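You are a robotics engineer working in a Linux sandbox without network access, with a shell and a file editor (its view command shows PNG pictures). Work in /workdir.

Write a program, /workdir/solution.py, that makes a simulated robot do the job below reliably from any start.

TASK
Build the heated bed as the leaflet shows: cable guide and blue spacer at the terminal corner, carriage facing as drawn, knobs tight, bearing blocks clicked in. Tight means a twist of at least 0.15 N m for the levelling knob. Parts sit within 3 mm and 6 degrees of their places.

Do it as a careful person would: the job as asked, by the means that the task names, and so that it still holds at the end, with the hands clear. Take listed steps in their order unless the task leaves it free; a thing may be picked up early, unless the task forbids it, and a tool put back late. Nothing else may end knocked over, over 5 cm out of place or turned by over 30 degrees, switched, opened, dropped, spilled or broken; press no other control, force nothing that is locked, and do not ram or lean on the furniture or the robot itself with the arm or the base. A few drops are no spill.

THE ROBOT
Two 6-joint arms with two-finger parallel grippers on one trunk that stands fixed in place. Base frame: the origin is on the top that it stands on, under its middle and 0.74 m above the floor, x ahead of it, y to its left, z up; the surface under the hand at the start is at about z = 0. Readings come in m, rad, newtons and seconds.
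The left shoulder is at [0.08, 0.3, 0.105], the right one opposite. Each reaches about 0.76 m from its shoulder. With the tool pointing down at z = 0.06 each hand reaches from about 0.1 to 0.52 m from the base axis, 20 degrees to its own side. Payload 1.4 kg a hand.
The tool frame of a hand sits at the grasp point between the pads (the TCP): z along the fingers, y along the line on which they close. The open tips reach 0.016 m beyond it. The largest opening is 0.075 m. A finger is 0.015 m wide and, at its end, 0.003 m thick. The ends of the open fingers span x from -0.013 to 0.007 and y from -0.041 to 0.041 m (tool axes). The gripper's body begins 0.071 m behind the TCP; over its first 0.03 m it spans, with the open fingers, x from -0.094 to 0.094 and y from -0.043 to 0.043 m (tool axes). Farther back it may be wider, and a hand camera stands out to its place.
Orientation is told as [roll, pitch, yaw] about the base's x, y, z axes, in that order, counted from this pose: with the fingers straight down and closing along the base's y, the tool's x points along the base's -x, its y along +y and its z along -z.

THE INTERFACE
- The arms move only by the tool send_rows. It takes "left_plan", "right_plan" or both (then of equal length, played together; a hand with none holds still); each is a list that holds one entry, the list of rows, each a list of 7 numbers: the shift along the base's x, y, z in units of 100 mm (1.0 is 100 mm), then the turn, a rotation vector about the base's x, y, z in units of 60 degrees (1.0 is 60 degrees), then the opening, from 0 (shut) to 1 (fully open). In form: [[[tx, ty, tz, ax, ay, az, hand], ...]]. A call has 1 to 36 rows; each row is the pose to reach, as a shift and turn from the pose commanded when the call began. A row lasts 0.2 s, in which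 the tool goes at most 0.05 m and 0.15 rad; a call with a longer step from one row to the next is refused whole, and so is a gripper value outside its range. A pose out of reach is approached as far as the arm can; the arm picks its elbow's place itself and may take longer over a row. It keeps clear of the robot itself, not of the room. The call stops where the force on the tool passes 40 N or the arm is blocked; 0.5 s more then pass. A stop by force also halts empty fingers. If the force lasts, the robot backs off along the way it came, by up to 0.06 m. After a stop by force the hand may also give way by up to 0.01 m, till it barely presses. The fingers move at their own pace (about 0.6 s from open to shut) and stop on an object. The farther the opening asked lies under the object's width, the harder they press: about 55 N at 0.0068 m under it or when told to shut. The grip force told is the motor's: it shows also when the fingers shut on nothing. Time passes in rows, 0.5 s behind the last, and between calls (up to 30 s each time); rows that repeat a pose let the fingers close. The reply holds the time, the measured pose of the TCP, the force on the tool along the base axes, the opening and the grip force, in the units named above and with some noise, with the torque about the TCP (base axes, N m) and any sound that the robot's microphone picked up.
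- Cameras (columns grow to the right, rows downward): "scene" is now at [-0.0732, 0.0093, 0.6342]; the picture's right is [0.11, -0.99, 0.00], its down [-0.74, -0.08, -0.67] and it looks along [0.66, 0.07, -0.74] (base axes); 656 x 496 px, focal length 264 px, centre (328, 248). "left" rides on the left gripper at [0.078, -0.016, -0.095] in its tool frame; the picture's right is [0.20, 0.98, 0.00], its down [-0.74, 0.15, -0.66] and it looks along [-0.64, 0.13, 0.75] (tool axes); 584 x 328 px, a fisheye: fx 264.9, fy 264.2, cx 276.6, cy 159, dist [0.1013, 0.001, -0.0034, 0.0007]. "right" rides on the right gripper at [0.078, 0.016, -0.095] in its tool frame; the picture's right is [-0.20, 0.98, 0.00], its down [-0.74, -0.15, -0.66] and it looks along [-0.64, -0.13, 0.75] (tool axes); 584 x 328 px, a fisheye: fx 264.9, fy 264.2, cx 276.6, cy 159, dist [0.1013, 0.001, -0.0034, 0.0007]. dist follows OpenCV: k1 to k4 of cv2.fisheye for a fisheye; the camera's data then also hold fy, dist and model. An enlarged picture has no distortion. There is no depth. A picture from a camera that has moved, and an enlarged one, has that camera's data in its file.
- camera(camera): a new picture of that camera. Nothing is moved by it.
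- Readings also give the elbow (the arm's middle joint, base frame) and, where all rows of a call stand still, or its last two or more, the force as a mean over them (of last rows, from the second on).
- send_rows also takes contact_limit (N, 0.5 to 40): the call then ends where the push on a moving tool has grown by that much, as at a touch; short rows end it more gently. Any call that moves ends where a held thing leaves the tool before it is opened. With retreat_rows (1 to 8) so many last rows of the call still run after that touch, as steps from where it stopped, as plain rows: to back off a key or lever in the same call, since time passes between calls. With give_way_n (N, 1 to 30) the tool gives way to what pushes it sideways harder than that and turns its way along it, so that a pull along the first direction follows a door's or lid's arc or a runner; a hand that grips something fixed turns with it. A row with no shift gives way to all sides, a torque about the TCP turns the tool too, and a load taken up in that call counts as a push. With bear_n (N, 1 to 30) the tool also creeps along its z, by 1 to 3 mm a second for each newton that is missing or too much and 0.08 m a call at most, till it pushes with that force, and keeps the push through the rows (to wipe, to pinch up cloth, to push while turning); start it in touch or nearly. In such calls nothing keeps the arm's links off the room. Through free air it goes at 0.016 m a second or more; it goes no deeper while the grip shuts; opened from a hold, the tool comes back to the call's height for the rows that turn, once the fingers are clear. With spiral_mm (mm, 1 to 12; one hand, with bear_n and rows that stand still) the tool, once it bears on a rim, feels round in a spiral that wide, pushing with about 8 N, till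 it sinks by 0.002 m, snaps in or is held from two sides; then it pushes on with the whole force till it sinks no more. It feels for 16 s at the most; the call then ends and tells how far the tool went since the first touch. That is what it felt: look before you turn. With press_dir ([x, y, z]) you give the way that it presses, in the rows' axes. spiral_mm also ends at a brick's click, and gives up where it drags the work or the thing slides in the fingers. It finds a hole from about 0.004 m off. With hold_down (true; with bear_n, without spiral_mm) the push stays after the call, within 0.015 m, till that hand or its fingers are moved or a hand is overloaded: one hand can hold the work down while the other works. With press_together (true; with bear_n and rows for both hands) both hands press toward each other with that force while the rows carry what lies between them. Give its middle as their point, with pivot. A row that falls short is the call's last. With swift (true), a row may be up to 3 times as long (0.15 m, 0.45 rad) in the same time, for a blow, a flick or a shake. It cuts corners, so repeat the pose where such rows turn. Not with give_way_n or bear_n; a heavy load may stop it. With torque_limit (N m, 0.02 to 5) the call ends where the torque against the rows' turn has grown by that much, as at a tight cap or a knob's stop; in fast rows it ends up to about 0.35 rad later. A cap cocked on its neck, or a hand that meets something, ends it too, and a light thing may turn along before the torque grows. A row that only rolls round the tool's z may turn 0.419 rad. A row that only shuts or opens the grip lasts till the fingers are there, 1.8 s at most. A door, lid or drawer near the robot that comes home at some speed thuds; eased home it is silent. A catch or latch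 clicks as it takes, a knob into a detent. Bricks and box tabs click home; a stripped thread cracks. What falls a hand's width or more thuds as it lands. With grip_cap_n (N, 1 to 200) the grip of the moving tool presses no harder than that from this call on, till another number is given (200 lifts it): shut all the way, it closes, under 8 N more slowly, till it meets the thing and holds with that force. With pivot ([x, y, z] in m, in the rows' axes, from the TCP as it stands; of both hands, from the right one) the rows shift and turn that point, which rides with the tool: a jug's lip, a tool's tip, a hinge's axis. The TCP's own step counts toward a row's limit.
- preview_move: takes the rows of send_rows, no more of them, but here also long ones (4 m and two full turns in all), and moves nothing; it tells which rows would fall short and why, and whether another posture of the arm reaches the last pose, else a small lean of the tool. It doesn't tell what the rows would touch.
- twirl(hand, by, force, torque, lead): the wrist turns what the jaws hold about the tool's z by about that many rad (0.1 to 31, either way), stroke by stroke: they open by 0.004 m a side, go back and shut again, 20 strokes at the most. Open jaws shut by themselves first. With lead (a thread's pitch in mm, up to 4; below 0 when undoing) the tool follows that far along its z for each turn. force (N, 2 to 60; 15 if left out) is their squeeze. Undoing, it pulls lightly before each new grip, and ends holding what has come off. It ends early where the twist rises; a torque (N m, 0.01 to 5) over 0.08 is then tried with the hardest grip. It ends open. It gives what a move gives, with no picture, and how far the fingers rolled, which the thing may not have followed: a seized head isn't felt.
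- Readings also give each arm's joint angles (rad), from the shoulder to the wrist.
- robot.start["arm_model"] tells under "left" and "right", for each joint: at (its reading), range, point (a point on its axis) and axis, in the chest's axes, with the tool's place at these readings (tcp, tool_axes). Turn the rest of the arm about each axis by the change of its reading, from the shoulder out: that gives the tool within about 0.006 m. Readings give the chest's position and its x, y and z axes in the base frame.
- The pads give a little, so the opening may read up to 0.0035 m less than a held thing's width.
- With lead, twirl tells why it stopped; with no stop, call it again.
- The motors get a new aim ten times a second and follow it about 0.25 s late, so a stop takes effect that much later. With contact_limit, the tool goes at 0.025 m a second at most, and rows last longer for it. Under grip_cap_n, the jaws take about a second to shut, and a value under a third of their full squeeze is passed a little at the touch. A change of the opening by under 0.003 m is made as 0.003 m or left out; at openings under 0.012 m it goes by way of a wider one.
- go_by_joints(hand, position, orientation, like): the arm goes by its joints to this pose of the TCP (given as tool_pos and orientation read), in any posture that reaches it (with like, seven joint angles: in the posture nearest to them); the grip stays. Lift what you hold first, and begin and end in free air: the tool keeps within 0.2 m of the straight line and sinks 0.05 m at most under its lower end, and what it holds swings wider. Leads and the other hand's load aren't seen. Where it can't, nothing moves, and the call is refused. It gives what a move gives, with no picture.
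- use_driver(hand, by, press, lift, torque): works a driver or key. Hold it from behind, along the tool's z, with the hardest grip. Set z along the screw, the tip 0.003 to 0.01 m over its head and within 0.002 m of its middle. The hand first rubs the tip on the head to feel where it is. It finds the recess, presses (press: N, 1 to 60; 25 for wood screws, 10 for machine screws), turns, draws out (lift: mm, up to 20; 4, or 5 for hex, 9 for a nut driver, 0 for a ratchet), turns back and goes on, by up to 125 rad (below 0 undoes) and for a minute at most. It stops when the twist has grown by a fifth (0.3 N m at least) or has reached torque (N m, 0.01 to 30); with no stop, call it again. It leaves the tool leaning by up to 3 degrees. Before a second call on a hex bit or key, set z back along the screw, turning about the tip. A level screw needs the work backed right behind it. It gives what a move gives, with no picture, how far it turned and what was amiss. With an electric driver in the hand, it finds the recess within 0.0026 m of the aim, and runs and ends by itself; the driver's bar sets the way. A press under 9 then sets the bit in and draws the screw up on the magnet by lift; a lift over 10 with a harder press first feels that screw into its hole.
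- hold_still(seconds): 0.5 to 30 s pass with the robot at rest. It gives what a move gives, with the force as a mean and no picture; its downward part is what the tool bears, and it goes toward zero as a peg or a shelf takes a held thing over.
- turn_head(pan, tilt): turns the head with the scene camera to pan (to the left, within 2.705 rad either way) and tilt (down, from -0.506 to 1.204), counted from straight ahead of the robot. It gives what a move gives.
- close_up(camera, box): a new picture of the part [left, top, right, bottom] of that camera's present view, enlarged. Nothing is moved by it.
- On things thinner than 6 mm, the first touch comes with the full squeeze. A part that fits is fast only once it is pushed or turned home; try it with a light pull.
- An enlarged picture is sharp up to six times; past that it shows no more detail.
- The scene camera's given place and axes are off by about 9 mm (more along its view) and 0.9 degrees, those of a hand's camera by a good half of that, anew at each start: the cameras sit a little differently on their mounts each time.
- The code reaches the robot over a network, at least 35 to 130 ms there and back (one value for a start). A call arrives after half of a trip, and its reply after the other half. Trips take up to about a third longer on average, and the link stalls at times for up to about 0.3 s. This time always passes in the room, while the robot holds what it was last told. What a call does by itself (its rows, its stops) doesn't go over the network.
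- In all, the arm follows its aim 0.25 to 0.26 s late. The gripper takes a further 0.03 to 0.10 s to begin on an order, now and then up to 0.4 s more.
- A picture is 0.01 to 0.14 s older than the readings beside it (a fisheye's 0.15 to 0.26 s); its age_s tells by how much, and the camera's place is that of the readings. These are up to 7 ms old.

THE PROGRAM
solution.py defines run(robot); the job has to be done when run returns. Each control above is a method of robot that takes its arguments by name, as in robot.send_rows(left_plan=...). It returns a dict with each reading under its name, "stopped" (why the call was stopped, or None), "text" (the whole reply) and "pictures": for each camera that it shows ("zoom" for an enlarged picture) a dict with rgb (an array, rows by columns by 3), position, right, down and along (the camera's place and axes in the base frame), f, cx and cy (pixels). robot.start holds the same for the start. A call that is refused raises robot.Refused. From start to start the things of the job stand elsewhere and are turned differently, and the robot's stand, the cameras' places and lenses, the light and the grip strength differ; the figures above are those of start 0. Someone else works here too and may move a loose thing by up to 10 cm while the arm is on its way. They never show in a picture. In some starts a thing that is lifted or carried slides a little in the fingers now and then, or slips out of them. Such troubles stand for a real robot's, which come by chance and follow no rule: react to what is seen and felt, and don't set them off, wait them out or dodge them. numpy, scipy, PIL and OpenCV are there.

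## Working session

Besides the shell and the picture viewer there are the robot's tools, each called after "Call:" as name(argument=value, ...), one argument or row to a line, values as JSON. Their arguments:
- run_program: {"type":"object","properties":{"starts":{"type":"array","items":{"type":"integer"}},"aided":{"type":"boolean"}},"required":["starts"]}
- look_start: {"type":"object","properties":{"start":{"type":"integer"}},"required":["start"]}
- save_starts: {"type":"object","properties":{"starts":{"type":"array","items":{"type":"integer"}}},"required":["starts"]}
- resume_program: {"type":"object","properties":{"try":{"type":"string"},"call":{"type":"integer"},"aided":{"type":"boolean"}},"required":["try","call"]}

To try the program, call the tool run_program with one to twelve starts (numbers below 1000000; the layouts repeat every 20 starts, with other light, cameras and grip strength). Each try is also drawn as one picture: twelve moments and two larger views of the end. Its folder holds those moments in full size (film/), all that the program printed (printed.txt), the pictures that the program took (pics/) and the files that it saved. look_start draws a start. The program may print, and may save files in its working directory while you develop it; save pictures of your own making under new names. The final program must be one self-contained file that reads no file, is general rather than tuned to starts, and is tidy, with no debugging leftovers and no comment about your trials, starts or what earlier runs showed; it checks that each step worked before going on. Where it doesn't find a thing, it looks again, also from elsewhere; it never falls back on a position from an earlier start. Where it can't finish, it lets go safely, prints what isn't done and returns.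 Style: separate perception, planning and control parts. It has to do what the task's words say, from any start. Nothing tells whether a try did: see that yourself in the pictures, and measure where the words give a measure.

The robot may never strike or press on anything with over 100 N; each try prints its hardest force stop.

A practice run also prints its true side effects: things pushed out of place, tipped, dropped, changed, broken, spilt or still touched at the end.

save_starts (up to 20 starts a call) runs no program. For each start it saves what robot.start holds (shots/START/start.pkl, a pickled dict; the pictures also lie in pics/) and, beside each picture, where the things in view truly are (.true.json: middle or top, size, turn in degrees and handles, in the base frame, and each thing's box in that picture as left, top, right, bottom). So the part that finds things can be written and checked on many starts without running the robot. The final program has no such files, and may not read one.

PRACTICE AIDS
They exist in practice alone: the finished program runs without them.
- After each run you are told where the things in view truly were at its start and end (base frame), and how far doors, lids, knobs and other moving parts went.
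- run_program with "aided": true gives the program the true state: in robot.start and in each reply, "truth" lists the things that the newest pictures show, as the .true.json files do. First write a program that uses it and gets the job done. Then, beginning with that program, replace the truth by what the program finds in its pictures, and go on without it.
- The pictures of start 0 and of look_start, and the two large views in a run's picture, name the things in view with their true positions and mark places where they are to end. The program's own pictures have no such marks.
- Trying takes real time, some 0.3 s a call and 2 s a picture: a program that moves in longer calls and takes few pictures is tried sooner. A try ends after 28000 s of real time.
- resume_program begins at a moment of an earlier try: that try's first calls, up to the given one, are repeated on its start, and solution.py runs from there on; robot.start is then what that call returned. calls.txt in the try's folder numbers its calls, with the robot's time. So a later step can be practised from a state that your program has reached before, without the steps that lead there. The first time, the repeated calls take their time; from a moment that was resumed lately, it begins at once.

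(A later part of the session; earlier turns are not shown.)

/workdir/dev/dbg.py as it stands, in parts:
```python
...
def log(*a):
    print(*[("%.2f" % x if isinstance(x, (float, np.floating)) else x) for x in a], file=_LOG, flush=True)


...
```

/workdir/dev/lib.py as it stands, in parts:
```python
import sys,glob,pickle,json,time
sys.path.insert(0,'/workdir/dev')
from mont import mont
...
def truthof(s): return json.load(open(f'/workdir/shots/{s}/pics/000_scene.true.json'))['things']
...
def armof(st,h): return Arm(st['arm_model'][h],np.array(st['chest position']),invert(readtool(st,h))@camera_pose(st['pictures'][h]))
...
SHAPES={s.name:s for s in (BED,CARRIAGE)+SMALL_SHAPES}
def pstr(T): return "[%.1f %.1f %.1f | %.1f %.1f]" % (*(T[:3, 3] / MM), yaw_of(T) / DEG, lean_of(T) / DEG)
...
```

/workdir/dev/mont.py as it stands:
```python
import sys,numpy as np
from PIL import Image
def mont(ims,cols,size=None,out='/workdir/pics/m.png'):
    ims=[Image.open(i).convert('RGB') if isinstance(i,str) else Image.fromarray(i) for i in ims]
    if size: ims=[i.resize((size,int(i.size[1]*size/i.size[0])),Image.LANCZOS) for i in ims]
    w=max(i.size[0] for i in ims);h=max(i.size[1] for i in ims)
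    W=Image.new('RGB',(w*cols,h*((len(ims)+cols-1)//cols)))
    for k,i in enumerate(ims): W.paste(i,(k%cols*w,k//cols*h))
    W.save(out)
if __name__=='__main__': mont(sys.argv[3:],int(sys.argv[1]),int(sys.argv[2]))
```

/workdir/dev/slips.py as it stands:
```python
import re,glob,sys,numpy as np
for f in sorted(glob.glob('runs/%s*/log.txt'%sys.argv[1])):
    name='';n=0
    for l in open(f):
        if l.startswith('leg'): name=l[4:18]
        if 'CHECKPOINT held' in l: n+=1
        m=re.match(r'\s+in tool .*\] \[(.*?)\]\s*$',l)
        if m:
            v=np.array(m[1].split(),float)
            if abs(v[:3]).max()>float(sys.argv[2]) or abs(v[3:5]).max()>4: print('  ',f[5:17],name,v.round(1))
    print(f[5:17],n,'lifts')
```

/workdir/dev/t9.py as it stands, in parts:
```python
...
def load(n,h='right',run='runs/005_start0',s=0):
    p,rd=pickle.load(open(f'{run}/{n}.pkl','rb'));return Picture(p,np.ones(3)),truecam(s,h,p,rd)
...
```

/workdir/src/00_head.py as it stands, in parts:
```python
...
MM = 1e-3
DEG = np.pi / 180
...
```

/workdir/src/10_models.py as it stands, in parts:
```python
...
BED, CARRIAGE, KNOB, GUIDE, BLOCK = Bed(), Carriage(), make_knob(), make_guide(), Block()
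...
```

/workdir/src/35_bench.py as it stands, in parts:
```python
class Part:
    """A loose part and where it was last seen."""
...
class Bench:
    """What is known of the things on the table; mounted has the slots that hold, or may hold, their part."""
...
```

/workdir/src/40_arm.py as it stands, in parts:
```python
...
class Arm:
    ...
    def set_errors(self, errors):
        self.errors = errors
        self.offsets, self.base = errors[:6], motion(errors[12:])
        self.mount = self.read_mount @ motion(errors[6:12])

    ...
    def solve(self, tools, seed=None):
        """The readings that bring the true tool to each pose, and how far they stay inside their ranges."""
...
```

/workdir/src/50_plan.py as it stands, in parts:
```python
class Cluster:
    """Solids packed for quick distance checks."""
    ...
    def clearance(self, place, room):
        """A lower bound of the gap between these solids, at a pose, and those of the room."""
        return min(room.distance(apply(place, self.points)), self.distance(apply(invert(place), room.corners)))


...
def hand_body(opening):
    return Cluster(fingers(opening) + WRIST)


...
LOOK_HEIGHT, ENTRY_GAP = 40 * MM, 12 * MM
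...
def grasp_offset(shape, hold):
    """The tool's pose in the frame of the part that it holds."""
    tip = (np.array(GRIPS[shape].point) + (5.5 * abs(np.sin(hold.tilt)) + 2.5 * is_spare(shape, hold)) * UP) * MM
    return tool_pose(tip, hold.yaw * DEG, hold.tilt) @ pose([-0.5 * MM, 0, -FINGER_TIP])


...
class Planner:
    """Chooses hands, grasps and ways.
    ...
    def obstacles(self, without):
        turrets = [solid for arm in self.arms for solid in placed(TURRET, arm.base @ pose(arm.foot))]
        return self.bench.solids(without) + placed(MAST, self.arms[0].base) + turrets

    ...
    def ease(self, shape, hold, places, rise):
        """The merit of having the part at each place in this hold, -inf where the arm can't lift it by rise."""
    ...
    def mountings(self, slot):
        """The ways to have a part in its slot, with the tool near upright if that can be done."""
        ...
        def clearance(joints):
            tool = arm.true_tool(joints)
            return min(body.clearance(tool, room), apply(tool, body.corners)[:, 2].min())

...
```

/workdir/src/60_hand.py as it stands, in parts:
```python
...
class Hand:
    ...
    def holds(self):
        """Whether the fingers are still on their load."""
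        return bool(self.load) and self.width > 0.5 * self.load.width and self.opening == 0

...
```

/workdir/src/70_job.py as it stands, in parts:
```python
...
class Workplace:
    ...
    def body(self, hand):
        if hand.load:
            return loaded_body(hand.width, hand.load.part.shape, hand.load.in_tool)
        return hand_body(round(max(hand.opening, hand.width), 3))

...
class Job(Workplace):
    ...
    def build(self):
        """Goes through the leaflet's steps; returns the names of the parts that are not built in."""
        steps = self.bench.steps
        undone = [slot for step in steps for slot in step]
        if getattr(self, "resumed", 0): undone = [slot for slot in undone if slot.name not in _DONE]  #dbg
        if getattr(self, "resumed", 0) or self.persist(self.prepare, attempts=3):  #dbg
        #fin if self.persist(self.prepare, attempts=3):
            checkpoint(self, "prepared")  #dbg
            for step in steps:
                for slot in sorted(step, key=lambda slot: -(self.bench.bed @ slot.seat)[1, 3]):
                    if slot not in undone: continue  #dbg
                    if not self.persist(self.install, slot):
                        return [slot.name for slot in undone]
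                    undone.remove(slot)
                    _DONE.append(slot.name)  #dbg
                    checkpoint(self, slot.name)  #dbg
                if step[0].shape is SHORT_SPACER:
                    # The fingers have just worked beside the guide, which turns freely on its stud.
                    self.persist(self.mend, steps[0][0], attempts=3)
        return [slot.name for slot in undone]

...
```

View /workdir/pics/m.png

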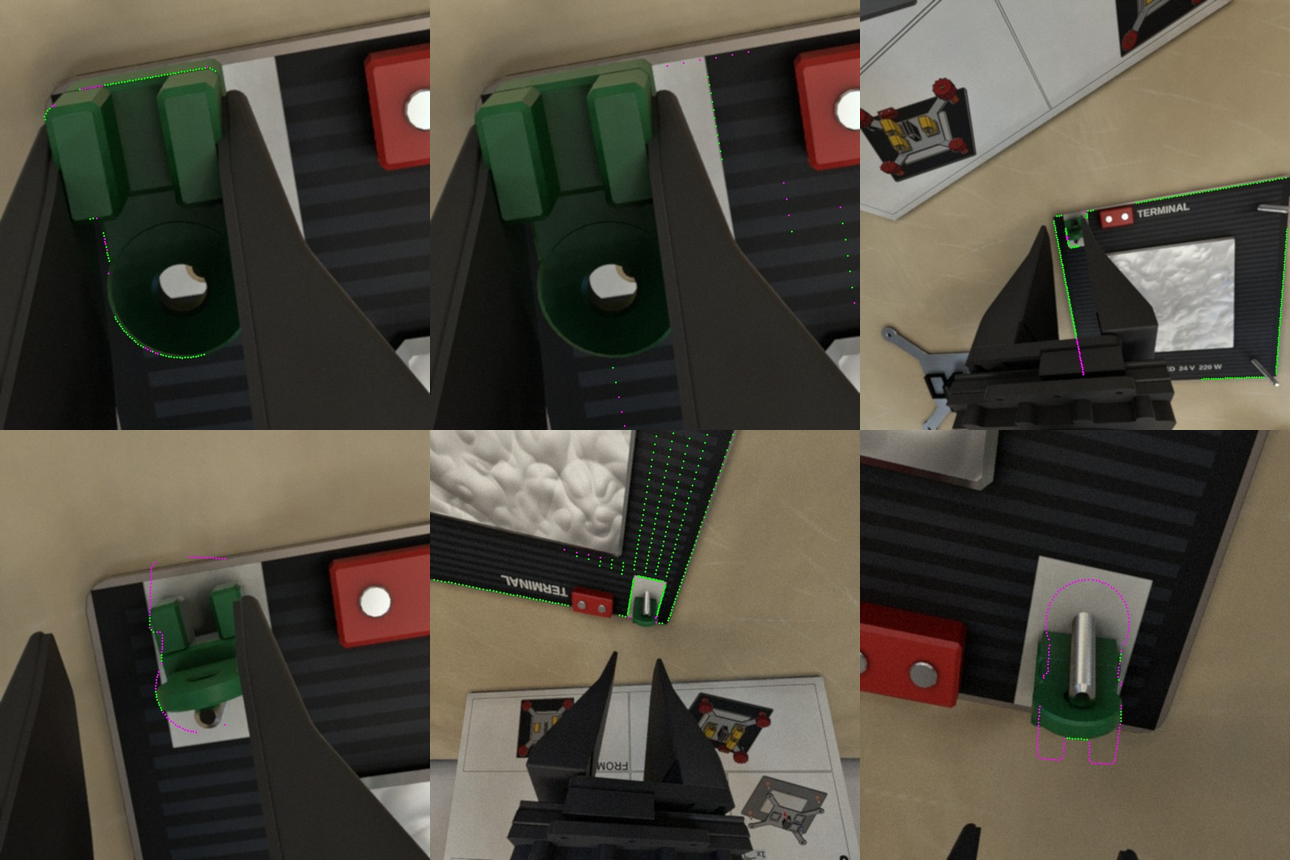

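```bash
cd /workdir && cat >> dev/lib.py <<'E'
def planner_of(run,ck):
    d0=glob.glob('/workdir/runs/%s*'%run)[0];d=pickle.load(open(d0+'/ck_%s.pkl'%ck,'rb'));st=pickle.load(open(d0+'/ck_start.pkl','rb'))
    b=Bench();b.bed,b.leaflet=d['bed'],d['leaflet'];b.loose=[Part(SHAPES[n],p) for n,p in d['loose']]
    b.mounted={s for t in b.steps for s in t if s.name in d['mounted']}
    arms=[armof(st,h) for h in ('right','left')]
    for a,e in zip(arms,d['hands']): a.set_errors(e['errors'])
    return Planner(b,arms,lambda a,p:True)
def sstr(P,s): return '%s y%d t%d m%.2f'%('RL'[P.arms.index(s.hold.arm)],s.hold.yaw,round(s.hold.tilt/DEG),s.merit)
E
cat > dev/t22.py <<'E'
import sys; sys.path.insert(0,'/workdir/dev')
from lib import *
P=planner_of('043_start123','prepared');b=P.bench
print(pstr(b.bed),pstr(b.leaflet))
slot=b.steps[0][0];seat=b.bed@slot.seat
print([sstr(P,s) for s in P.mountings(slot)])
obs=P.obstacles(slot)
for hold in P.holds(GUIDE):
    e=P.ease(GUIDE,hold,seat[None],slot.entry+ENTRY_GAP)[0]
    if not np.isfinite(e): continue
    tool=seat@grasp_offset(GUIDE,hold);body=hand_body(24*MM)
    c=[body.clearance(tool,Cluster([s])) for s in obs];k=np.argsort(c)[:3]
    print('RL'[P.arms.index(hold.arm)],hold.yaw,round(hold.tilt/DEG),'%.2f'%e,[(int(i),round(c[i]/MM,1)) for i in k], hold.arm.solve(tool)[0][0]/DEG)
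print([t for t in truthof(3) if 'leaf' in t['name']])
E
python3 dev/t22.py
```

```text
[278.0 30.3 0.0 | -106.0 0.0] [492.0 68.0 0.0 | 0.0 0.0]
['R y-90 t-24 m-1.74', 'L y90 t0 m-0.45', 'L y90 t8 m0.14', 'L y90 t15 m0.06', 'L y90 t22 m-0.20', 'L y90 t28 m-0.39']
R 90 50 -0.77 [(1, np.float32(-2.3)), (0, np.float32(3.2)), (2, np.float32(4.0))] [ 59.99  50.09  62.42  54.32 139.86  68.01]
R -90 -35 -0.93 [(1, np.float32(1.9)), (2, np.float32(4.8)), (0, np.float32(5.0))] [  63.45   52.69   63.68   59.11  126.15 -103.7 ]
R -90 -24 -0.99 [(0, np.float32(5.0)), (2, np.float32(5.1)), (3, np.float32(9.5))] [  60.43   53.78   56.2    66.83  115.12 -105.71]
L 90 0 0.30 [(0, np.float32(5.0)), (2, np.float32(5.2)), (3, np.float32(10.7))] [30.39 41.95 69.45 68.17 90.16 16.52]
L 90 8 0.89 [(0, np.float32(5.0)), (2, np.float32(5.2)), (3, np.float32(9.5))] [31.19 33.27 82.74 55.81 92.13 17.27]
L 90 15 0.81 [(0, np.float32(5.0)), (2, np.float32(5.2)), (3, np.float32(9.5))] [31.99 26.54 93.13 45.4  94.03 17.79]
L 90 22 0.62 [(2, np.float32(4.7)), (0, np.float32(5.0)), (3, np.float32(9.5))] [ 32.89  20.5  102.76  35.09  96.1   18.14]
L 90 28 0.46 [(2, np.float32(4.6)), (0, np.float32(5.0)), (3, np.float32(9.5))] [ 33.74  15.87 110.56  26.18  98.01  18.29]
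L 90 35 0.28 [(2, np.float32(4.6)), (0, np.float32(5.0)), (3, np.float32(9.5))] [ 34.82  11.17 119.22  15.52 100.38  18.23]
L 90 42 0.10 [(2, np.float32(4.6)), (0, np.float32(5.0)), (3, np.float32(9.5))] [ 35.98   7.37 127.45   4.38 102.88  17.88]
L 90 50 -0.11 [(1, np.float32(-2.3)), (0, np.float32(3.2)), (2, np.float32(4.0))] [ 37.39   4.47 136.32  -9.31 105.86  17.06]
[{'name': 'leaflet', 'centre': [0.591, 0.066, 0.133], 'size': [0.42, 0.193, 0.265], 'yaw': -89.0, 'tilt': 0, 'foot_top_z': [0.0, 0.265], 'box': [215, 73, 412, 211]}]
```

```bash
cd /workdir && cat > dev/legs.py <<'E'
import sys,glob,re
rows=[]
for d in sorted(glob.glob('/workdir/runs/%s*'%sys.argv[1])):
    cur=None
    for l in open(d+'/log.txt'):
        if l.startswith('leg'):
            m=re.match(r'leg (.*?) (left|right) (\S+) (\S+) .*?\] (relay)? ?\[.*\] (\S+) (\S+)',l);cur=dict(run=d[-3:],name=m[1],side=m[2][0],yaw=m[3],tilt=float(m[4]),relay=bool(m[5]),take=float(m[6]),leave=float(m[7]),st=0,tr=[],held=0);rows.append(cur)
        elif cur and 'STALL' in l: cur['st']+=1
        elif cur and 'CHECKPOINT held' in l: cur['held']=1
        elif cur and l.startswith('TROUBLE'): cur['tr'].append(l[16:60].strip())
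rows=[r for r in rows if r['held']]
print(len(rows),'legs',sum(r['relay'] for r in rows),'relays')
for lo,hi in ((-9,-1),(-1,-.5),(-.5,0),(0,.5),(.5,2)):
    s=[r for r in rows if not r['relay'] and lo<=r['leave']<hi];print(lo,hi,len(s),'with stall',sum(r['st']>0 for r in s),'trouble',sum(bool(r['tr']) for r in s))
for r in rows:
    if r['st'] or r['tr']: print(r['run'],r['name'],r['side'],r['yaw'],r['tilt'],'relay'*r['relay'],r['take'],r['leave'],'st',r['st'],r['tr'][:2])
E
python3 dev/legs.py 043; python3 dev/slips.py 043 2.5 | cut -c1-170 | head -30
```

```text
139 legs 18 relays
-9 -1 5 with stall 1 trouble 1
-1 -0.5 7 with stall 0 trouble 1
-0.5 0 30 with stall 4 trouble 4
0 0.5 49 with stall 9 trouble 2
0.5 2 30 with stall 10 trouble 0
123 cable guide r -90 -24.0  -0.3 -1.74 st 0 ['the cable guide is not seen in its place', 'no hand reaches the place of the cable guide']
124 cable guide r 90 8.0  0.87 -0.26 st 1 []
124 orange spacer 3 r 0 8.0  0.94 0.3 st 1 []
124 knob 2 r 0 8.0  0.92 0.81 st 2 []
124 knob 1 r 0 8.0  0.93 0.82 st 2 []
124 knob 4 r 0 28.0  0.37 0.25 st 3 []
124 bearing block 3 r 0 15.0  0.78 0.04 st 1 []
125 cable guide l -90 8.0  0.87 -0.12 st 8 ['the cable guide does not go on']
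125 orange spacer 2 r 0 15.0  0.86 0.02 st 1 []
125 carriage l 90 8.0  0.83 0.48 st 1 []
125 knob 2 l 0 28.0  0.46 0.43 st 1 []
125 knob 4 r 0 8.0  0.93 0.78 st 2 []
127 knob 1 l 0 28.0  -0.07 0.31 st 8 ['the knob 1 does not go on']
127 knob 1 l 0 28.0  0.48 0.06 st 5 []
127 knob 2 r 0 15.0  0.86 0.55 st 6 []
129 cable guide l 90 15.0  0.75 0.02 st 0 ['the cable guide is turned askew']
129 orange spacer 2 r 0 8.0  0.79 0.32 st 1 []
129 knob 1 l 0 8.0  0.94 0.75 st 1 []
129 knob 4 r 0 22.0  0.64 -0.29 st 1 []
129 knob 2 r 0 28.0  0.5 -0.74 st 0 ['the knob is not seen on its stud']
129 knob 3 r 0 8.0  0.92 0.94 st 1 []
130 orange spacer 1 r 0 28.0  0.52 -0.1 st 0 ['the orange spacer 1 sits too high', "a pose is out of the arm's reach"]
130 bearing block 1 r 90 28.0  0.5 -1.03 st 2 []
131 cable guide l 90 22.0  0.31 -0.29 st 0 ['the cable guide is turned askew']
131 knob 4 r 0 8.0  0.87 0.77 st 2 []
131 knob 3 r 0 8.0  0.33 0.91 st 1 []
134 cable guide l 90 8.0  0.79 -0.16 st 0 ['no hand can take a blue spacer where it lies', 'no hand can take a blue spacer where it lies']
139 knob 4 r 0 8.0  0.76 0.9 st 1 []
139 knob 3 r 0 8.0  0.95 0.72 st 1 []
139 bearing block 2 r 0 15.0  0.76 -0.14 st 1 []
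043_start121 16 lifts
043_start122 1 lifts
043_start123 1 lifts
043_start124 13 lifts
   043_start125 bearing block  [-0.5  0.4 -3.2 -1.2 -0.1 -0.4]
043_start125 15 lifts
   043_start127 carriage left  [-1.3 -0.6 -3.4  0.6  0.1 -0.1]
043_start127 17 lifts
   043_start128 carriage left  [-0.9  0.1 -6.3  0.7 -0.2 -0.4]
043_start128 13 lifts
043_start129 17 lifts
043_start130 16 lifts
   043_start131 bearing block  [  1.5   0.4   1.4   5.1  -1.9 -18.2]
043_start131 14 lifts
043_start134 2 lifts
043_start139 14 lifts
```

```bash
cd /workdir && awk '/held knob 1/{f=1} /TROUBLE/{if(f)exit} f' runs/043_start127/log.txt | grep -v "heated bed \[\('d[0-9]*'\)\]" | cut -c1-170 | sed -n 1,75p
```

```text
CHECKPOINT held knob 1 calls 434 time 430.60 real 631
   .435 t434.1 l n13 lag[-0.1 -0.6 -0.2  0.2  0.6  0.9] at[375.5 134.3  85.7] y31.5 F[ 1.6 -2.   0.1] w38.6/27 Tz-0.08   
   .436 t435.1 l n2 lag[ 0.4  0.7  0.8 -0.9  0.5  0.4] at[374.7 134.4  71.9] y32.1 F[0.7 0.1 1.7] w38.6/26 Tz-0.07   
  fit knob ['d151'] [380.2 136.6 51.0 | 32.0 0.6] -> [380.4 138.6 50.9 | 32.0 0.5] 1.00 167 [0.13 0.02 0.06]
  in tool [5.1 0.0 20.7 | -179.9 151.8] -> [4.0 1.5 21.4 | -179.9 151.9] [ 1.3   1.54 -0.09  0.09 -0.05  0.03]
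  fit heated bed ['d153', 'd154'] [292.2 50.4 -0.4 | -88.5 0.3] -> [292.2 50.4 -0.2 | -88.6 0.2] 0.94 304 [0.09 0.08 0.09]
   .440 t436.8 l n2 lag[ 0.3 -0.4  0.6 -1.  -0.6 -0.4] at[370.7 132.7  61.8] y31.5 F[ 2.4 -1.8  0.3] w38.6/26 Tz0.03   
  fit knob ['d155'] [376.5 136.9 41.0 | 31.5 0.5] -> [376.6 137.0 41.0 | 31.3 0.5] 1.00 189 [0.1  0.02 0.05]
  in tool [4.0 1.5 21.4 | -179.9 151.9] -> [3.9 1.5 21.5 | -179.7 151.9] [ 0.12  0.   -0.05 -0.02 -0.07 -0.16]
  fit heated bed ['d157', 'd158'] [292.4 51.0 -0.4 | -88.5 0.4] -> [292.3 51.1 -0.3 | -88.6 0.4] 0.98 319 [0.09 0.08 0.08]
   .444 t438.3 l n1 lag[ 0.3  0.7  0.3 -0.4 -0.3  0.4] at[369.9 132.6  57. ] y31.6 F[-2.5  2.4  0.7] w38.6/27 Tz-0.07   
   .445 t439.1 l n1 lag[ 0.4  0.7 -0.6  0.4  0.8 -0. ] at[369.6 132.9  56.4] y31.5 F[-2.7  2.  -0.3] w38.6/27 Tz-0.02   
   .446 t439.9 l n1 lag[ 0.2  0.2 -0.3  0.2  0.4  0.4] at[370.6 133.1  55.3] y31.7 F[-2.1  3.1 -1.2] w38.6/27 Tz-0.04   
   .447 t440.8 l n1 lag[-0.2 -1.   0.4  0.3 -0.4 -0.4] at[370.  132.7  55.9] y31.6 F[ 4.2 -4.2 -0.2] w38.6/27 Tz0.00   
   .448 t441.6 l n1 lag[-0.2 -1.1  0.4  0.3 -0.4 -0.4] at[370.3 133.6  56.2] y31.8 F[ 2.  -1.6 -0.2] w38.6/27 Tz0.01   
  centred [ -0.15  -0.33 -10.17]
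   .449 t442.4 l n1 lag[ 0.1 -1.   0.8 -1.  -0.3 -0.5] at[370.7 131.6  56.6] y31.6 F[ 1.3 -0.9  0. ] w38.6/27 Tz0.02   
   .450 t443.2 l n1 lag[-0.4  0.7  0.5 -0.6  0.7 -0.4] at[370.2 132.   54.4] y31.6 F[ 0.1 -0.7  5. ] w38.6/27 Tz-0.02   
   .451 t444.0 l n1 lag[-0.3  0.8  0.6 -0.7  0.8 -0.4] at[370.2 131.9  54.4] y31.5 F[ 1.5 -2.9  5.1] w38.6/26 Tz0.01   
   .452 t444.8 l n1 lag[-0.4  0.9  0.8 -0.8  0.9 -0.4] at[370.5 131.9  54.3] y31.5 F[-1. -1.  4.] w38.6/27 Tz0.02   
   .453 t445.6 l n1 lag[-0.4  1.1  0.9 -0.9  1.  -0.4] at[370.4 132.3  54.3] y31.5 F[-0.5 -1.5  5. ] w38.6/26 Tz-0.01   
   .454 t446.4 l n1 lag[-0.4  1.2  1.  -0.9  1.   0.5] at[370.5 132.4  54.2] y31.6 F[ 0.5 -1.   5.8] w38.6/27 Tz-0.08   
  STALL [-0.48  1.04 -8.14]
   .455 t447.3 l n1 lag[-0.5 -1.2 -0.6  0.1  0.6 -0.1] at[369.1 133.1  62.8] y32.0 F[ 0.4  0.6 -3.9] w38.6/27 Tz-0.07   
   .456 t448.3 l n2 lag[-0.2 -1.   0.7 -0.9  0.7 -0.7] at[371.8 131.6  61.6] y32.0 F[ 2.4 -2.8 -0.4] w38.6/26 Tz0.01   
  fit knob ['d159'] [378.0 135.7 41.2 | 31.8 1.2] -> [378.0 135.7 41.2 | 31.9 1.1] 0.99 190 [0.11 0.02 0.05]
  in tool [3.9 1.5 21.5 | -179.7 151.9] -> [3.9 1.6 21.5 | -179.8 152.0] [ 0.01  0.02  0.01  0.05 -0.04  0.06]
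  fit heated bed ['d161', 'd162'] [293.2 50.3 0.1 | -88.4 0.5] -> [293.0 50.3 0.3 | -88.5 0.5] 0.98 318 [0.09 0.08 0.09]
   .460 t449.8 l n1 lag[-0.6 -1.   0.9 -0.8 -0.5 -0.8] at[371.8 131.7  60. ] y31.8 F[ 5.5 -2.3  1. ] w38.6/26 Tz-0.01   
   .461 t450.6 l n1 lag[-0.6  0.7  0.7 -0.  -0.4 -0.7] at[369.6 132.7  57.7] y31.6 F[ 3.4 -2.8  2.3] w38.6/27 Tz-0.02   
   .462 t451.5 l n1 lag[-0.5  0.5 -0.5 -0.9 -0.4 -0.7] at[369.7 132.7  56.5] y31.6 F[-4.1  2.9 -1.3] w38.6/27 Tz0.02   
   .463 t452.3 l n1 lag[-0.4 -0.5  0.4 -1.1 -0.4 -0.7] at[369.9 132.9  56.9] y31.6 F[ 1.2 -0.6  0.1] w38.6/26 Tz0.04   
   .464 t453.1 l n1 lag[-0.2 -0.6  0.3 -0.4  0.5 -0.5] at[372.5 133.3  56.4] y31.7 F[ 1.1 -0.5  1.3] w38.6/26 Tz0.01   
   .465 t453.9 l n1 lag[ 0.2 -0.5 -0.5  0.2  0.5  0.3] at[370.5 133.2  56.7] y31.9 F[-0.8  2.2 -1.8] w38.6/27 Tz-0.03   
  centred [  0.02  -0.2  -10.41]
   .466 t454.7 l n1 lag[ 0.3  0.5  0.3 -0.2  0.4 -0.2] at[373.2 131.9  54.9] y31.9 F[-2.7  2.3  0.1] w38.6/26 Tz0.09   
   .467 t455.5 l n1 lag[ 0.2  0.6  0.6  0.4 -0.6 -0.4] at[372.7 131.7  54.4] y31.8 F[-0.8  0.9  2.1] w38.6/27 Tz-0.03   
   .468 t456.4 l n1 lag[ 0.2  0.6  0.8  0.4 -0.8 -0.5] at[372.7 131.5  54.4] y31.8 F[1.7 0.  3.2] w38.6/26 Tz0.01   
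   .469 t457.2 l n1 lag[-0.2  0.7  0.9  0.6 -0.7 -0.4] at[372.3 132.   54.3] y31.7 F[-0.6 -1.2  4.1] w38.6/26 Tz0.04   
   .470 t458.0 l n1 lag[-0.3  0.7  1.1  0.6 -0.9 -0.5] at[372.4 131.9  54.3] y31.7 F[ 2.1 -1.8  4.1] w38.6/26 Tz0.00   
   .471 t458.8 l n1 lag[-0.2  0.8  1.3  0.7 -0.9 -0.5] at[372.4 131.9  54.2] y31.7 F[ 1.3 -1.4  5.4] w38.6/26 Tz0.03   
   .472 t459.6 l n1 lag[-0.3  0.8  1.5  0.7 -0.9 -0.6] at[372.4 131.9  54.3] y31.7 F[ 1.7 -1.7  5.6] w38.6/26 Tz0.04   
  STALL [-2.02  1.14 -8.05]
   .473 t460.4 l n1 lag[-0.3 -1.2 -0.6 -0.  -0.7 -0.3] at[370.9 132.8  62.7] y31.7 F[-1.5  0.6 -3.3] w38.6/27 Tz0.01   
   .474 t461.4 l n2 lag[-0.5 -1.   0.9 -1.1 -0.7 -0.4] at[372.7 131.6  62.8] y31.7 F[ 3.2 -2.9  0.5] w38.6/27 Tz-0.01   
  fit knob ['d163'] [378.9 135.6 42.2 | 31.6 1.2] -> [378.9 135.5 42.2 | 31.6 1.2] 1.00 186 [0.1  0.02 0.05]
  in tool [3.9 1.6 21.5 | -179.8 152.0] -> [3.9 1.5 21.5 | -179.9 151.9] [-0.02 -0.04 -0.01  0.03  0.1   0.05]
  fit heated bed ['d165', 'd166'] [292.6 50.3 0.3 | -88.5 0.4] -> [292.5 50.2 0.4 | -88.5 0.4] 0.97 312 [0.09 0.08 0.09]
   .478 t463.0 l n1 lag[-0.2 -0.9  0.3 -0.9 -0.7 -0.1] at[367.3 130.2  57.3] y31.6 F[ 4.6 -2.3  0.7] w38.6/27 Tz-0.05   
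   .479 t463.8 l n1 lag[-0.5  0.8 -0.7  0.2 -0.5 -0.6] at[367.7 130.6  57.2] y31.6 F[-1.9 -0.5 -0.6] w38.6/27 Tz0.04   
   .480 t464.6 l n1 lag[-0.2  0.9 -0.8  0.2 -0.5 -0.5] at[369.  133.1  57.2] y31.8 F[-1.7  0.9 -0.9] w38.6/26 Tz0.05   
   .481 t465.4 l n1 lag[ 0.2  0.9 -0.9  0.1 -0.6 -0.4] at[368.7 132.7  57. ] y31.5 F[-2.6  2.7 -1.4] w38.6/27 Tz0.06   
   .482 t466.2 l n1 lag[ 0.2  0.6 -0.7  0.1 -0.3  0.2] at[369.4 131.1  56.3] y31.8 F[-3.1  2.6 -1.1] w38.6/27 Tz0.00   
   .483 t467.0 l n1 lag[-0.1 -0.7 -0.7  0.3  0.2 -0.4] at[369.5 130.9  57.4] y31.6 F[ 1.  -0.1 -2.1] w38.6/27 Tz-0.01   
  centred [ -0.36   1.36 -11.02]
   .484 t467.9 l n1 lag[-0.4 -0.7  0.5 -0.8 -0.4 -0.7] at[370.1 129.8  56.3] y31.6 F[ 2.9 -2.3  1.3] w38.6/27 Tz0.04   
   .485 t468.7 l n1 lag[-0.5 -0.7  0.4 -0.9 -0.4 -0.7] at[369.3 130.7  54.9] y31.6 F[ 2.1 -1.7  1.1] w38.6/26 Tz0.04   
   .486 t469.5 l n1 lag[-0.6  0.7  0.6 -1.1 -0.3 -0.7] at[369.5 131.   54.4] y31.5 F[-0.1 -2.9  4.5] w38.6/26 Tz0.03   
   .487 t470.3 l n1 lag[-0.5  0.7  0.8 -1.   0.7 -0.4] at[370.4 131.2  54.5] y31.3 F[-0.5 -1.   4.6] w38.6/27 Tz0.00   
   .488 t471.1 l n1 lag[-0.5  0.8  1.  -1.   0.8  0.6] at[370.7 131.5  54.4] y31.5 F[ 0.  -2.5  4.7] w38.6/26 Tz-0.03   
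   .489 t471.9 l n1 lag[-0.1  1.   0.8 -0.6 -0.   0.3] at[370.2 131.3  53.9] y31.6 F[-1.   0.5  5. ] w38.6/26 Tz-0.08   
   .490 t472.7 l n1 lag[-0.4  1.  -0.3  0.2 -1.  -0.3] at[371.3 130.9  54.6] y31.6 F[-3.8  1.6  0.8] w38.6/26 Tz0.02   
   .491 t473.6 l n1 lag[-0.5  1.   0.4  0.4 -1.2 -0.5] at[371.2 130.9  54.4] y31.7 F[-1.6  1.1  4.3] w38.6/27 Tz0.07   
   .492 t474.4 l n1 lag[-0.6  1.1  0.6  0.5 -1.5 -0.6] at[371.3 131.   54.4] y31.7 F[-0.6 -1.5  3.3] w38.6/27 Tz0.08   
   .493 t475.2 l n1 lag[-0.6  1.2  0.7  0.7 -1.6 -0.6] at[371.2 131.1  54.4] y31.6 F[-0.3 -1.1  4.7] w38.6/27 Tz0.07   
   .494 t476.0 l n1 lag[-0.6  1.3  0.8  0.9 -1.7 -0.7] at[370.9 131.3  54.3] y31.6 F[ 1.9 -2.6  6.4] w38.6/26 Tz0.02   
  STALL [-1.93  1.07 -7.92]
   .495 t476.8 l n1 lag[-0.2 -0.7 -1.1  0.2 -0.4 -0.2] at[369.4 132.6  64.2] y31.7 F[ 1.4 -0.3 -1.7] w38.6/27 Tz0.02   
   .496 t477.8 l n2 lag[-0.2  1.2  0.3 -0.5 -0.4 -0.4] at[373.3 129.9  63.7] y31.7 F[ 0.  -0.8  1.4] w38.6/27 Tz0.03   
  fit knob ['d167'] [379.7 134.2 42.6 | 31.6 1.7] -> [379.7 134.2 42.7 | 31.7 1.8] 0.99 185 [0.11 0.02 0.06]
  in tool [3.9 1.5 21.5 | -179.9 151.9] -> [3.9 1.6 21.4 | -179.9 151.9] [-0.02  0.03  0.07 -0.03 -0.06  0.02]
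  fit heated bed ['d169', 'd170'] [292.9 51.0 -0.8 | -88.3 0.4] -> [292.9 51.0 -0.7 | -88.4 0.4] 0.97 312 [0.09 0.08 0.08]
   .500 t479.4 l n1 lag[-0.4  0.5  0.3  0.1  0.4 -0.5] at[370.9 132.9  55.8] y31.8 F[-0.3 -0.1  0.7] w38.6/26 Tz0.04   
   .501 t480.2 l n1 lag[-0.1 -0.5  0.2 -0.5 -0.2 -0.3] at[372.6 133.7  56.3] y31.7 F[ 0.8 -1.3  0.4] w38.6/27 Tz0.03   
   .502 t481.0 l n1 lag[ 0.2 -0.6 -0.5  0.2  0.4  0.2] at[372.7 132.9  57.1] y31.9 F[-1.6  2.3 -2. ] w38.6/27 Tz-0.05   
```

```bash
cd /workdir && awk '/held cable guide/{f=1} /CHECKPOINT cable/{exit} f' runs/043_start125/log.txt | grep "in tool\|centred\|STALL\|TROUB\|leg\|down\|seat\|heated bed \['d[0-9]*', " | cut -c1-150; echo; for s in 129 131; do awk '/held cable guide/{f=1} /CHECKPOINT cable/{exit} f' runs/043_start$s/log.txt | grep "in tool\|centred\|STALL\|TROUB\|leg\|down\|seat\|heated bed \['d[0-9]*', " | cut -c1-150; echo; done
```

```text
  in tool [-19.5 -0.0 23.0 | 90.2 172.7] -> [-20.4 0.1 22.8 | 89.5 173.0] [ 0.1  -0.88  0.32 -0.29 -0.4   0.79]
  fit heated bed ['d028', 'd029'] [321.2 147.6 -0.8 | -17.2 0.1] -> [321.0 147.6 -0.7 | -17.2 0.1] 0.92 334 [0.03 0.07 0.06]
  in tool [-20.4 0.1 22.8 | 89.5 173.0] -> [-20.8 0.2 23.3 | 88.8 173.0] [ 0.07 -0.45 -0.46 -0.2  -0.97  0.78]
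  fit heated bed ['d032', 'd033'] [319.8 147.4 -1.6 | -17.3 0.3] -> [319.8 147.4 -1.4 | -17.3 0.3] 0.94 294 [0.04 0.07 0.05]
  centred [  0.    -0.44 -32.3 ]
  STALL [ -1.13   0.27 -29.57]
  in tool [-20.8 0.2 23.3 | 88.8 173.0] -> [-20.9 0.1 23.5 | 88.6 173.0] [-0.04 -0.16 -0.17 -0.1  -0.39  0.33]
  fit heated bed ['d036', 'd037'] [320.7 146.3 -0.8 | -17.3 0.1] -> [320.5 146.3 -0.9 | -17.3 0.1] 0.94 304 [0.04 0.07 0.05]
  centred [  0.35  -0.22 -31.3 ]
  STALL [ -2.38   1.33 -29.34]
  in tool [-20.9 0.1 23.5 | 88.6 173.0] -> [-21.1 0.1 23.6 | 88.3 173.0] [-0.02 -0.17 -0.16 -0.11 -0.26  0.24]
  fit heated bed ['d040', 'd041'] [320.6 147.5 -0.7 | -17.2 0.2] -> [320.4 147.5 -0.8 | -17.2 0.2] 0.93 314 [0.04 0.07 0.05]
  centred [ -2.23   0.4  -32.88]
  STALL [ -0.9    0.02 -28.91]
  in tool [-21.1 0.1 23.6 | 88.3 173.0] -> [-21.2 0.2 23.7 | 88.8 173.4] [ 0.08 -0.18 -0.03 -0.28  0.55 -0.52]
  fit heated bed ['d044', 'd045'] [320.4 147.2 -0.7 | -17.3 0.2] -> [320.2 147.3 -0.7 | -17.3 0.2] 0.94 303 [0.04 0.07 0.05]
  centred [ -0.2   -0.23 -31.29]
  STALL [ -1.62   0.77 -28.59]
  in tool [-21.2 0.2 23.7 | 88.8 173.4] -> [-21.4 0.3 23.9 | 89.1 173.7] [ 0.04 -0.18 -0.17 -0.14  0.53 -0.35]
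  fit heated bed ['d048', 'd049'] [320.5 148.1 -0.6 | -17.1 0.2] -> [320.4 148.2 -0.6 | -17.1 0.1] 0.94 302 [0.04 0.07 0.05]
  centred [ -0.2   -0.31 -33.14]
  STALL [ -1.22   0.53 -28.54]
  in tool [-21.4 0.3 23.9 | 89.1 173.7] -> [-21.6 0.2 24.0 | 89.1 174.1] [-0.08 -0.18 -0.08 -0.33  0.11 -0.01]
  fit heated bed ['d052', 'd053'] [320.9 147.4 -1.0 | -17.2 0.2] -> [320.7 147.3 -1.0 | -17.2 0.1] 0.94 303 [0.04 0.07 0.06]
  centred [ -0.3   -0.75 -31.58]
  STALL [ -2.41  -0.04 -29.3 ]
  in tool [-21.6 0.2 24.0 | 89.1 174.1] -> [-21.7 0.2 24.0 | 89.1 174.3] [ 0.04 -0.14 -0.02 -0.23  0.12 -0.06]
  fit heated bed ['d056', 'd057'] [320.4 146.7 -0.7 | -17.3 0.2] -> [320.2 146.7 -0.8 | -17.3 0.1] 0.94 294 [0.04 0.07 0.06]
  centred [ -0.31   0.22 -32.33]
  STALL [ -0.95  -0.13 -28.64]
  in tool [-21.7 0.2 24.0 | 89.1 174.3] -> [-21.9 0.3 24.2 | 89.4 174.5] [ 0.04 -0.17 -0.18 -0.11  0.33 -0.3 ]
  fit heated bed ['d060', 'd061'] [320.7 146.7 -0.5 | -17.4 0.2] -> [320.5 146.7 -0.6 | -17.3 0.2] 0.94 302 [0.04 0.07 0.05]
  centred [  0.31  -0.05 -33.02]
  STALL [ -1.55  -0.13 -28.2 ]
TROUBLE install the cable guide does not go on 
  in tool [-21.9 0.3 24.2 | 89.4 174.5] -> [-19.9 0.2 25.4 | 89.9 172.3] [-0.08  1.82 -1.4   2.22  0.85 -0.62]
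leg cable guide left -90 22.00 [242.5 -85.5 0.0 | 30.0 0.0]  [264.7 253.2 4.0 | -17.3 0.0] 0.66 -0.82
  in tool [-16.7 0.3 29.3 | 89.0 158.5] -> [-17.2 0.4 28.3 | 89.7 158.9] [ 0.03 -0.05  1.08 -0.42 -0.22 -0.65]
  fit heated bed ['d074', 'd075'] [319.9 146.9 -0.9 | -17.4 0.3] -> [319.8 146.7 -1.1 | -17.3 0.2] 0.94 452 [0.03 0.1  0.06]
  in tool [-17.2 0.4 28.3 | 89.7 158.9] -> [-17.7 0.5 28.9 | 90.2 158.9] [ 0.1  -0.72 -0.36  0.03  0.13 -0.54]
  fit heated bed ['d078', 'd079'] [319.5 146.3 -0.6 | -17.4 0.3] -> [319.4 146.0 -0.8 | -17.4 0.2] 0.94 408 [0.03 0.09 0.05]
  centred [ -0.19   0.29 -33.36]
  down [-0.21 -0.17  0.4   0.17 -0.21  0.09]
  fit heated bed ['d081', 'd082'] [319.8 147.7 -0.2 | -17.2 0.4] -> [319.8 147.7 -0.3 | -17.2 0.3] 0.99 438 [0.04 0.12 0.06]
  seat cable guide [ 0.01  0.7  -0.26 -0.05  0.04  0.23] 1.00

  in tool [20.6 0.1 19.8 | -89.8 172.0] -> [20.1 -0.4 19.8 | -89.8 172.1] [ 0.44  0.58  0.13  0.12 -0.33 -0.07]
leg cable guide left 90 15.00 [227.0 -70.7 0.0 | -120.0 0.0]  [443.8 156.8 4.0 | -80.6 0.0] 0.75 0.02
  in tool [23.5 0.2 16.6 | -89.5 164.9] -> [24.1 -0.1 17.0 | -90.6 164.9] [ 0.26 -0.54 -0.47  0.01 -0.15  1.14]
  fit heated bed ['d038', 'd039'] [372.4 57.1 0.9 | -80.8 0.3] -> [372.4 57.2 0.9 | -80.8 0.3] 0.92 445 [0.08 0.07 0.23]
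  in tool [24.1 -0.1 17.0 | -90.6 164.9] -> [24.1 -0.1 17.0 | -90.6 164.9] [ 0.02 -0.01 -0.01 -0.05 -0.06 -0.04]
  fit heated bed ['d042', 'd043'] [373.9 56.5 1.3 | -80.6 0.6] -> [373.9 56.5 1.4 | -80.6 0.5] 0.96 453 [0.07 0.06 0.2 ]
  centred [  0.28   0.03 -32.05]
  down [ 0.43 -0.56  0.82 -0.04  0.01 -0.18]
  fit heated bed ['d045', 'd046'] [373.7 56.3 1.9 | -80.7 0.5] -> [373.7 56.3 1.9 | -80.6 0.4] 1.00 491 [0.06 0.06 0.2 ]
  seat cable guide [ 0.65 -0.19  0.2   0.31  0.22  3.92] 0.96
TROUBLE install the cable guide is turned askew 
  fit heated bed ['d050', 'd051'] [373.4 57.6 -0.7 | -80.5 0.4] -> [373.4 57.5 -0.7 | -80.5 0.5] 1.00 445 [0.07 0.08 0.18]
  seat cable guide [ 0.65 -0.07 -0.08  0.91  0.17  3.92] 0.95
  down [-0.66  0.79  0.35 -0.01  0.11  0.16]
  fit heated bed ['d055', 'd056'] [373.5 57.0 0.4 | -80.6 0.5] -> [373.6 57.0 0.5 | -80.6 0.4] 0.98 449 [0.07 0.08 0.18]
  seat cable guide [-0.17  0.35 -0.54  1.54  0.47  0.07] 0.96

  in tool [20.6 0.0 15.2 | -90.0 159.0] -> [22.1 0.4 15.2 | -90.4 158.8] [-0.34 -1.37 -0.52 -0.2   0.02  0.5 ]
  fit heated bed ['d028', 'd029'] [324.6 -63.9 0.7 | -88.6 0.5] -> [324.7 -63.9 0.7 | -88.5 0.4] 0.93 487 [0.08 0.08 0.2 ]
  in tool [22.1 0.4 15.2 | -90.4 158.8] -> [22.1 0.3 15.1 | -90.4 158.7] [ 0.02 -0.06  0.04 -0.03  0.01 -0.01]
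  fit heated bed ['d032', 'd033'] [325.1 -64.8 1.6 | -88.7 0.6] -> [325.1 -64.8 1.5 | -88.7 0.6] 0.92 486 [0.08 0.07 0.17]
  centred [ -0.42   0.08 -32.2 ]
  down [ 1.35 -0.95  1.66 -0.11  0.08  0.  ]
  fit heated bed ['d035', 'd036'] [325.2 -64.2 1.7 | -88.5 0.4] -> [325.3 -64.1 1.8 | -88.5 0.4] 0.99 511 [0.07 0.07 0.19]
  seat cable guide [-0.28 -1.04 -0.1   1.3   0.32  4.89] 0.98
TROUBLE install the cable guide is turned askew 
  fit heated bed ['d040', 'd041'] [325.7 -62.1 0.3 | -88.6 0.6] -> [325.7 -62.0 0.3 | -88.7 0.6] 0.98 496 [0.07 0.09 0.25]
  seat cable guide [-0.37 -0.88 -0.05  0.49 -0.2   4.86] 0.91
  down [-0.15 -0.07  0.43  0.08 -0.08 -0.06]
  fit heated bed ['d045', 'd046'] [326.3 -62.3 1.1 | -88.8 0.6] -> [326.2 -62.3 1.3 | -88.9 0.5] 0.91 479 [0.06 0.08 0.29]
  seat cable guide [-0.04 -0.13 -0.11  1.2   0.11 -1.88] 1.00
```

```bash
cd /workdir && grep "heated bed \['d[0-9]*', \|CHECKPOINT\|TROUB\|pressed" runs/043_start131/log.txt | sed 's/.*-> //' | awk '/CHECKPOINT|TROUB|pressed/{print last; print; next}{last=$0}' | cut -c1-110 | uniq | tail -42
```

```text
[326.3 -61.9 1.2 | -88.7 0.5] 0.98 442 [0.04 0.08 0.06]
CHECKPOINT held carriage calls 311 time 276.00 real 451
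[326.8 -61.2 0.6 | -88.5 0.2] 0.97 905 [0.07 0.02 0.05]
CHECKPOINT carriage calls 348 time 303.10 real 502
[326.8 -61.2 0.6 | -88.5 0.2] 0.97 905 [0.07 0.02 0.05]
CHECKPOINT held knob 1 calls 364 time 326.90 real 521
[319.8 -50.7 -0.2 | -95.7 0.5] 0.99 379 [0.06 0.07 0.14]
CHECKPOINT knob 1 calls 489 time 494.10 real 814
[319.8 -50.7 -0.2 | -95.7 0.5] 0.99 379 [0.06 0.07 0.14]
CHECKPOINT held knob 4 calls 502 time 506.80 real 829
[315.1 -45.2 -0.9 | -95.3 0.1] 0.98 446 [0.04 0.06 0.07]
CHECKPOINT knob 4 calls 657 time 686.40 real 1119
[315.1 -45.2 -0.9 | -95.3 0.1] 0.98 446 [0.04 0.06 0.07]
CHECKPOINT held knob 2 calls 671 time 702.90 real 1133
[314.2 -48.9 0.6 | -95.8 0.2] 0.93 348 [0.04 0.04 0.1 ]
CHECKPOINT knob 2 calls 766 time 844.60 real 1319
[314.2 -48.9 0.6 | -95.8 0.2] 0.93 348 [0.04 0.04 0.1 ]
CHECKPOINT held knob 3 calls 781 time 856.90 real 1332
[313.0 -48.7 0.1 | -96.4 0.3] 0.97 399 [0.05 0.09 0.07]
CHECKPOINT knob 3 calls 891 time 1011.10 real 1555
[313.0 -48.7 0.1 | -96.4 0.3] 0.97 399 [0.05 0.09 0.07]
CHECKPOINT held bearing block 2 calls 904 time 1024.00 real 1569
[311.9 -48.5 -0.3 | -96.2 0.2] 0.92 253 [0.21 0.03 0.04]
  pressed True [-0.79 -1.22 -1.76 -0.57  0.63  0.12]
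[312.1 -48.2 0.3 | -96.4 0.4] 0.95 403 [0.1  0.03 0.05]
CHECKPOINT bearing block 2 calls 940 time 1050.30 real 1619
[312.1 -48.2 0.3 | -96.4 0.4] 0.95 403 [0.1  0.03 0.05]
CHECKPOINT held bearing block 1 calls 952 time 1062.80 real 1630
[312.6 -48.9 0.7 | -96.3 0.3] 1.00 463 [0.05 0.02 0.06]
  pressed True [-1.12 -0.64  0.12 -0.53  0.57 -0.09]
[313.1 -48.2 0.8 | -96.4 0.2] 1.00 548 [0.06 0.03 0.07]
CHECKPOINT bearing block 1 calls 984 time 1087.00 real 1675
[313.1 -48.2 0.8 | -96.4 0.2] 1.00 548 [0.06 0.03 0.07]
CHECKPOINT held bearing block 3 calls 1000 time 1109.40 real 1710
[313.1 -48.2 0.8 | -96.4 0.2] 1.00 548 [0.06 0.03 0.07]
CHECKPOINT held bearing block 3 calls 1029 time 1134.70 real 1751
[312.4 -48.9 0.2 | -96.2 0.3] 0.98 522 [0.07 0.02 0.04]
  pressed True [-1.22 -0.02  0.06 -0.42  0.34  0.1 ]
[313.1 -48.8 1.3 | -96.3 0.6] 0.99 550 [0.07 0.03 0.05]
CHECKPOINT bearing block 3 calls 1058 time 1155.60 real 1796
[313.1 -48.8 1.3 | -96.3 0.6] 0.99 550 [0.07 0.03 0.05]
CHECKPOINT end calls 1059 time 1160.00 real 1799
```

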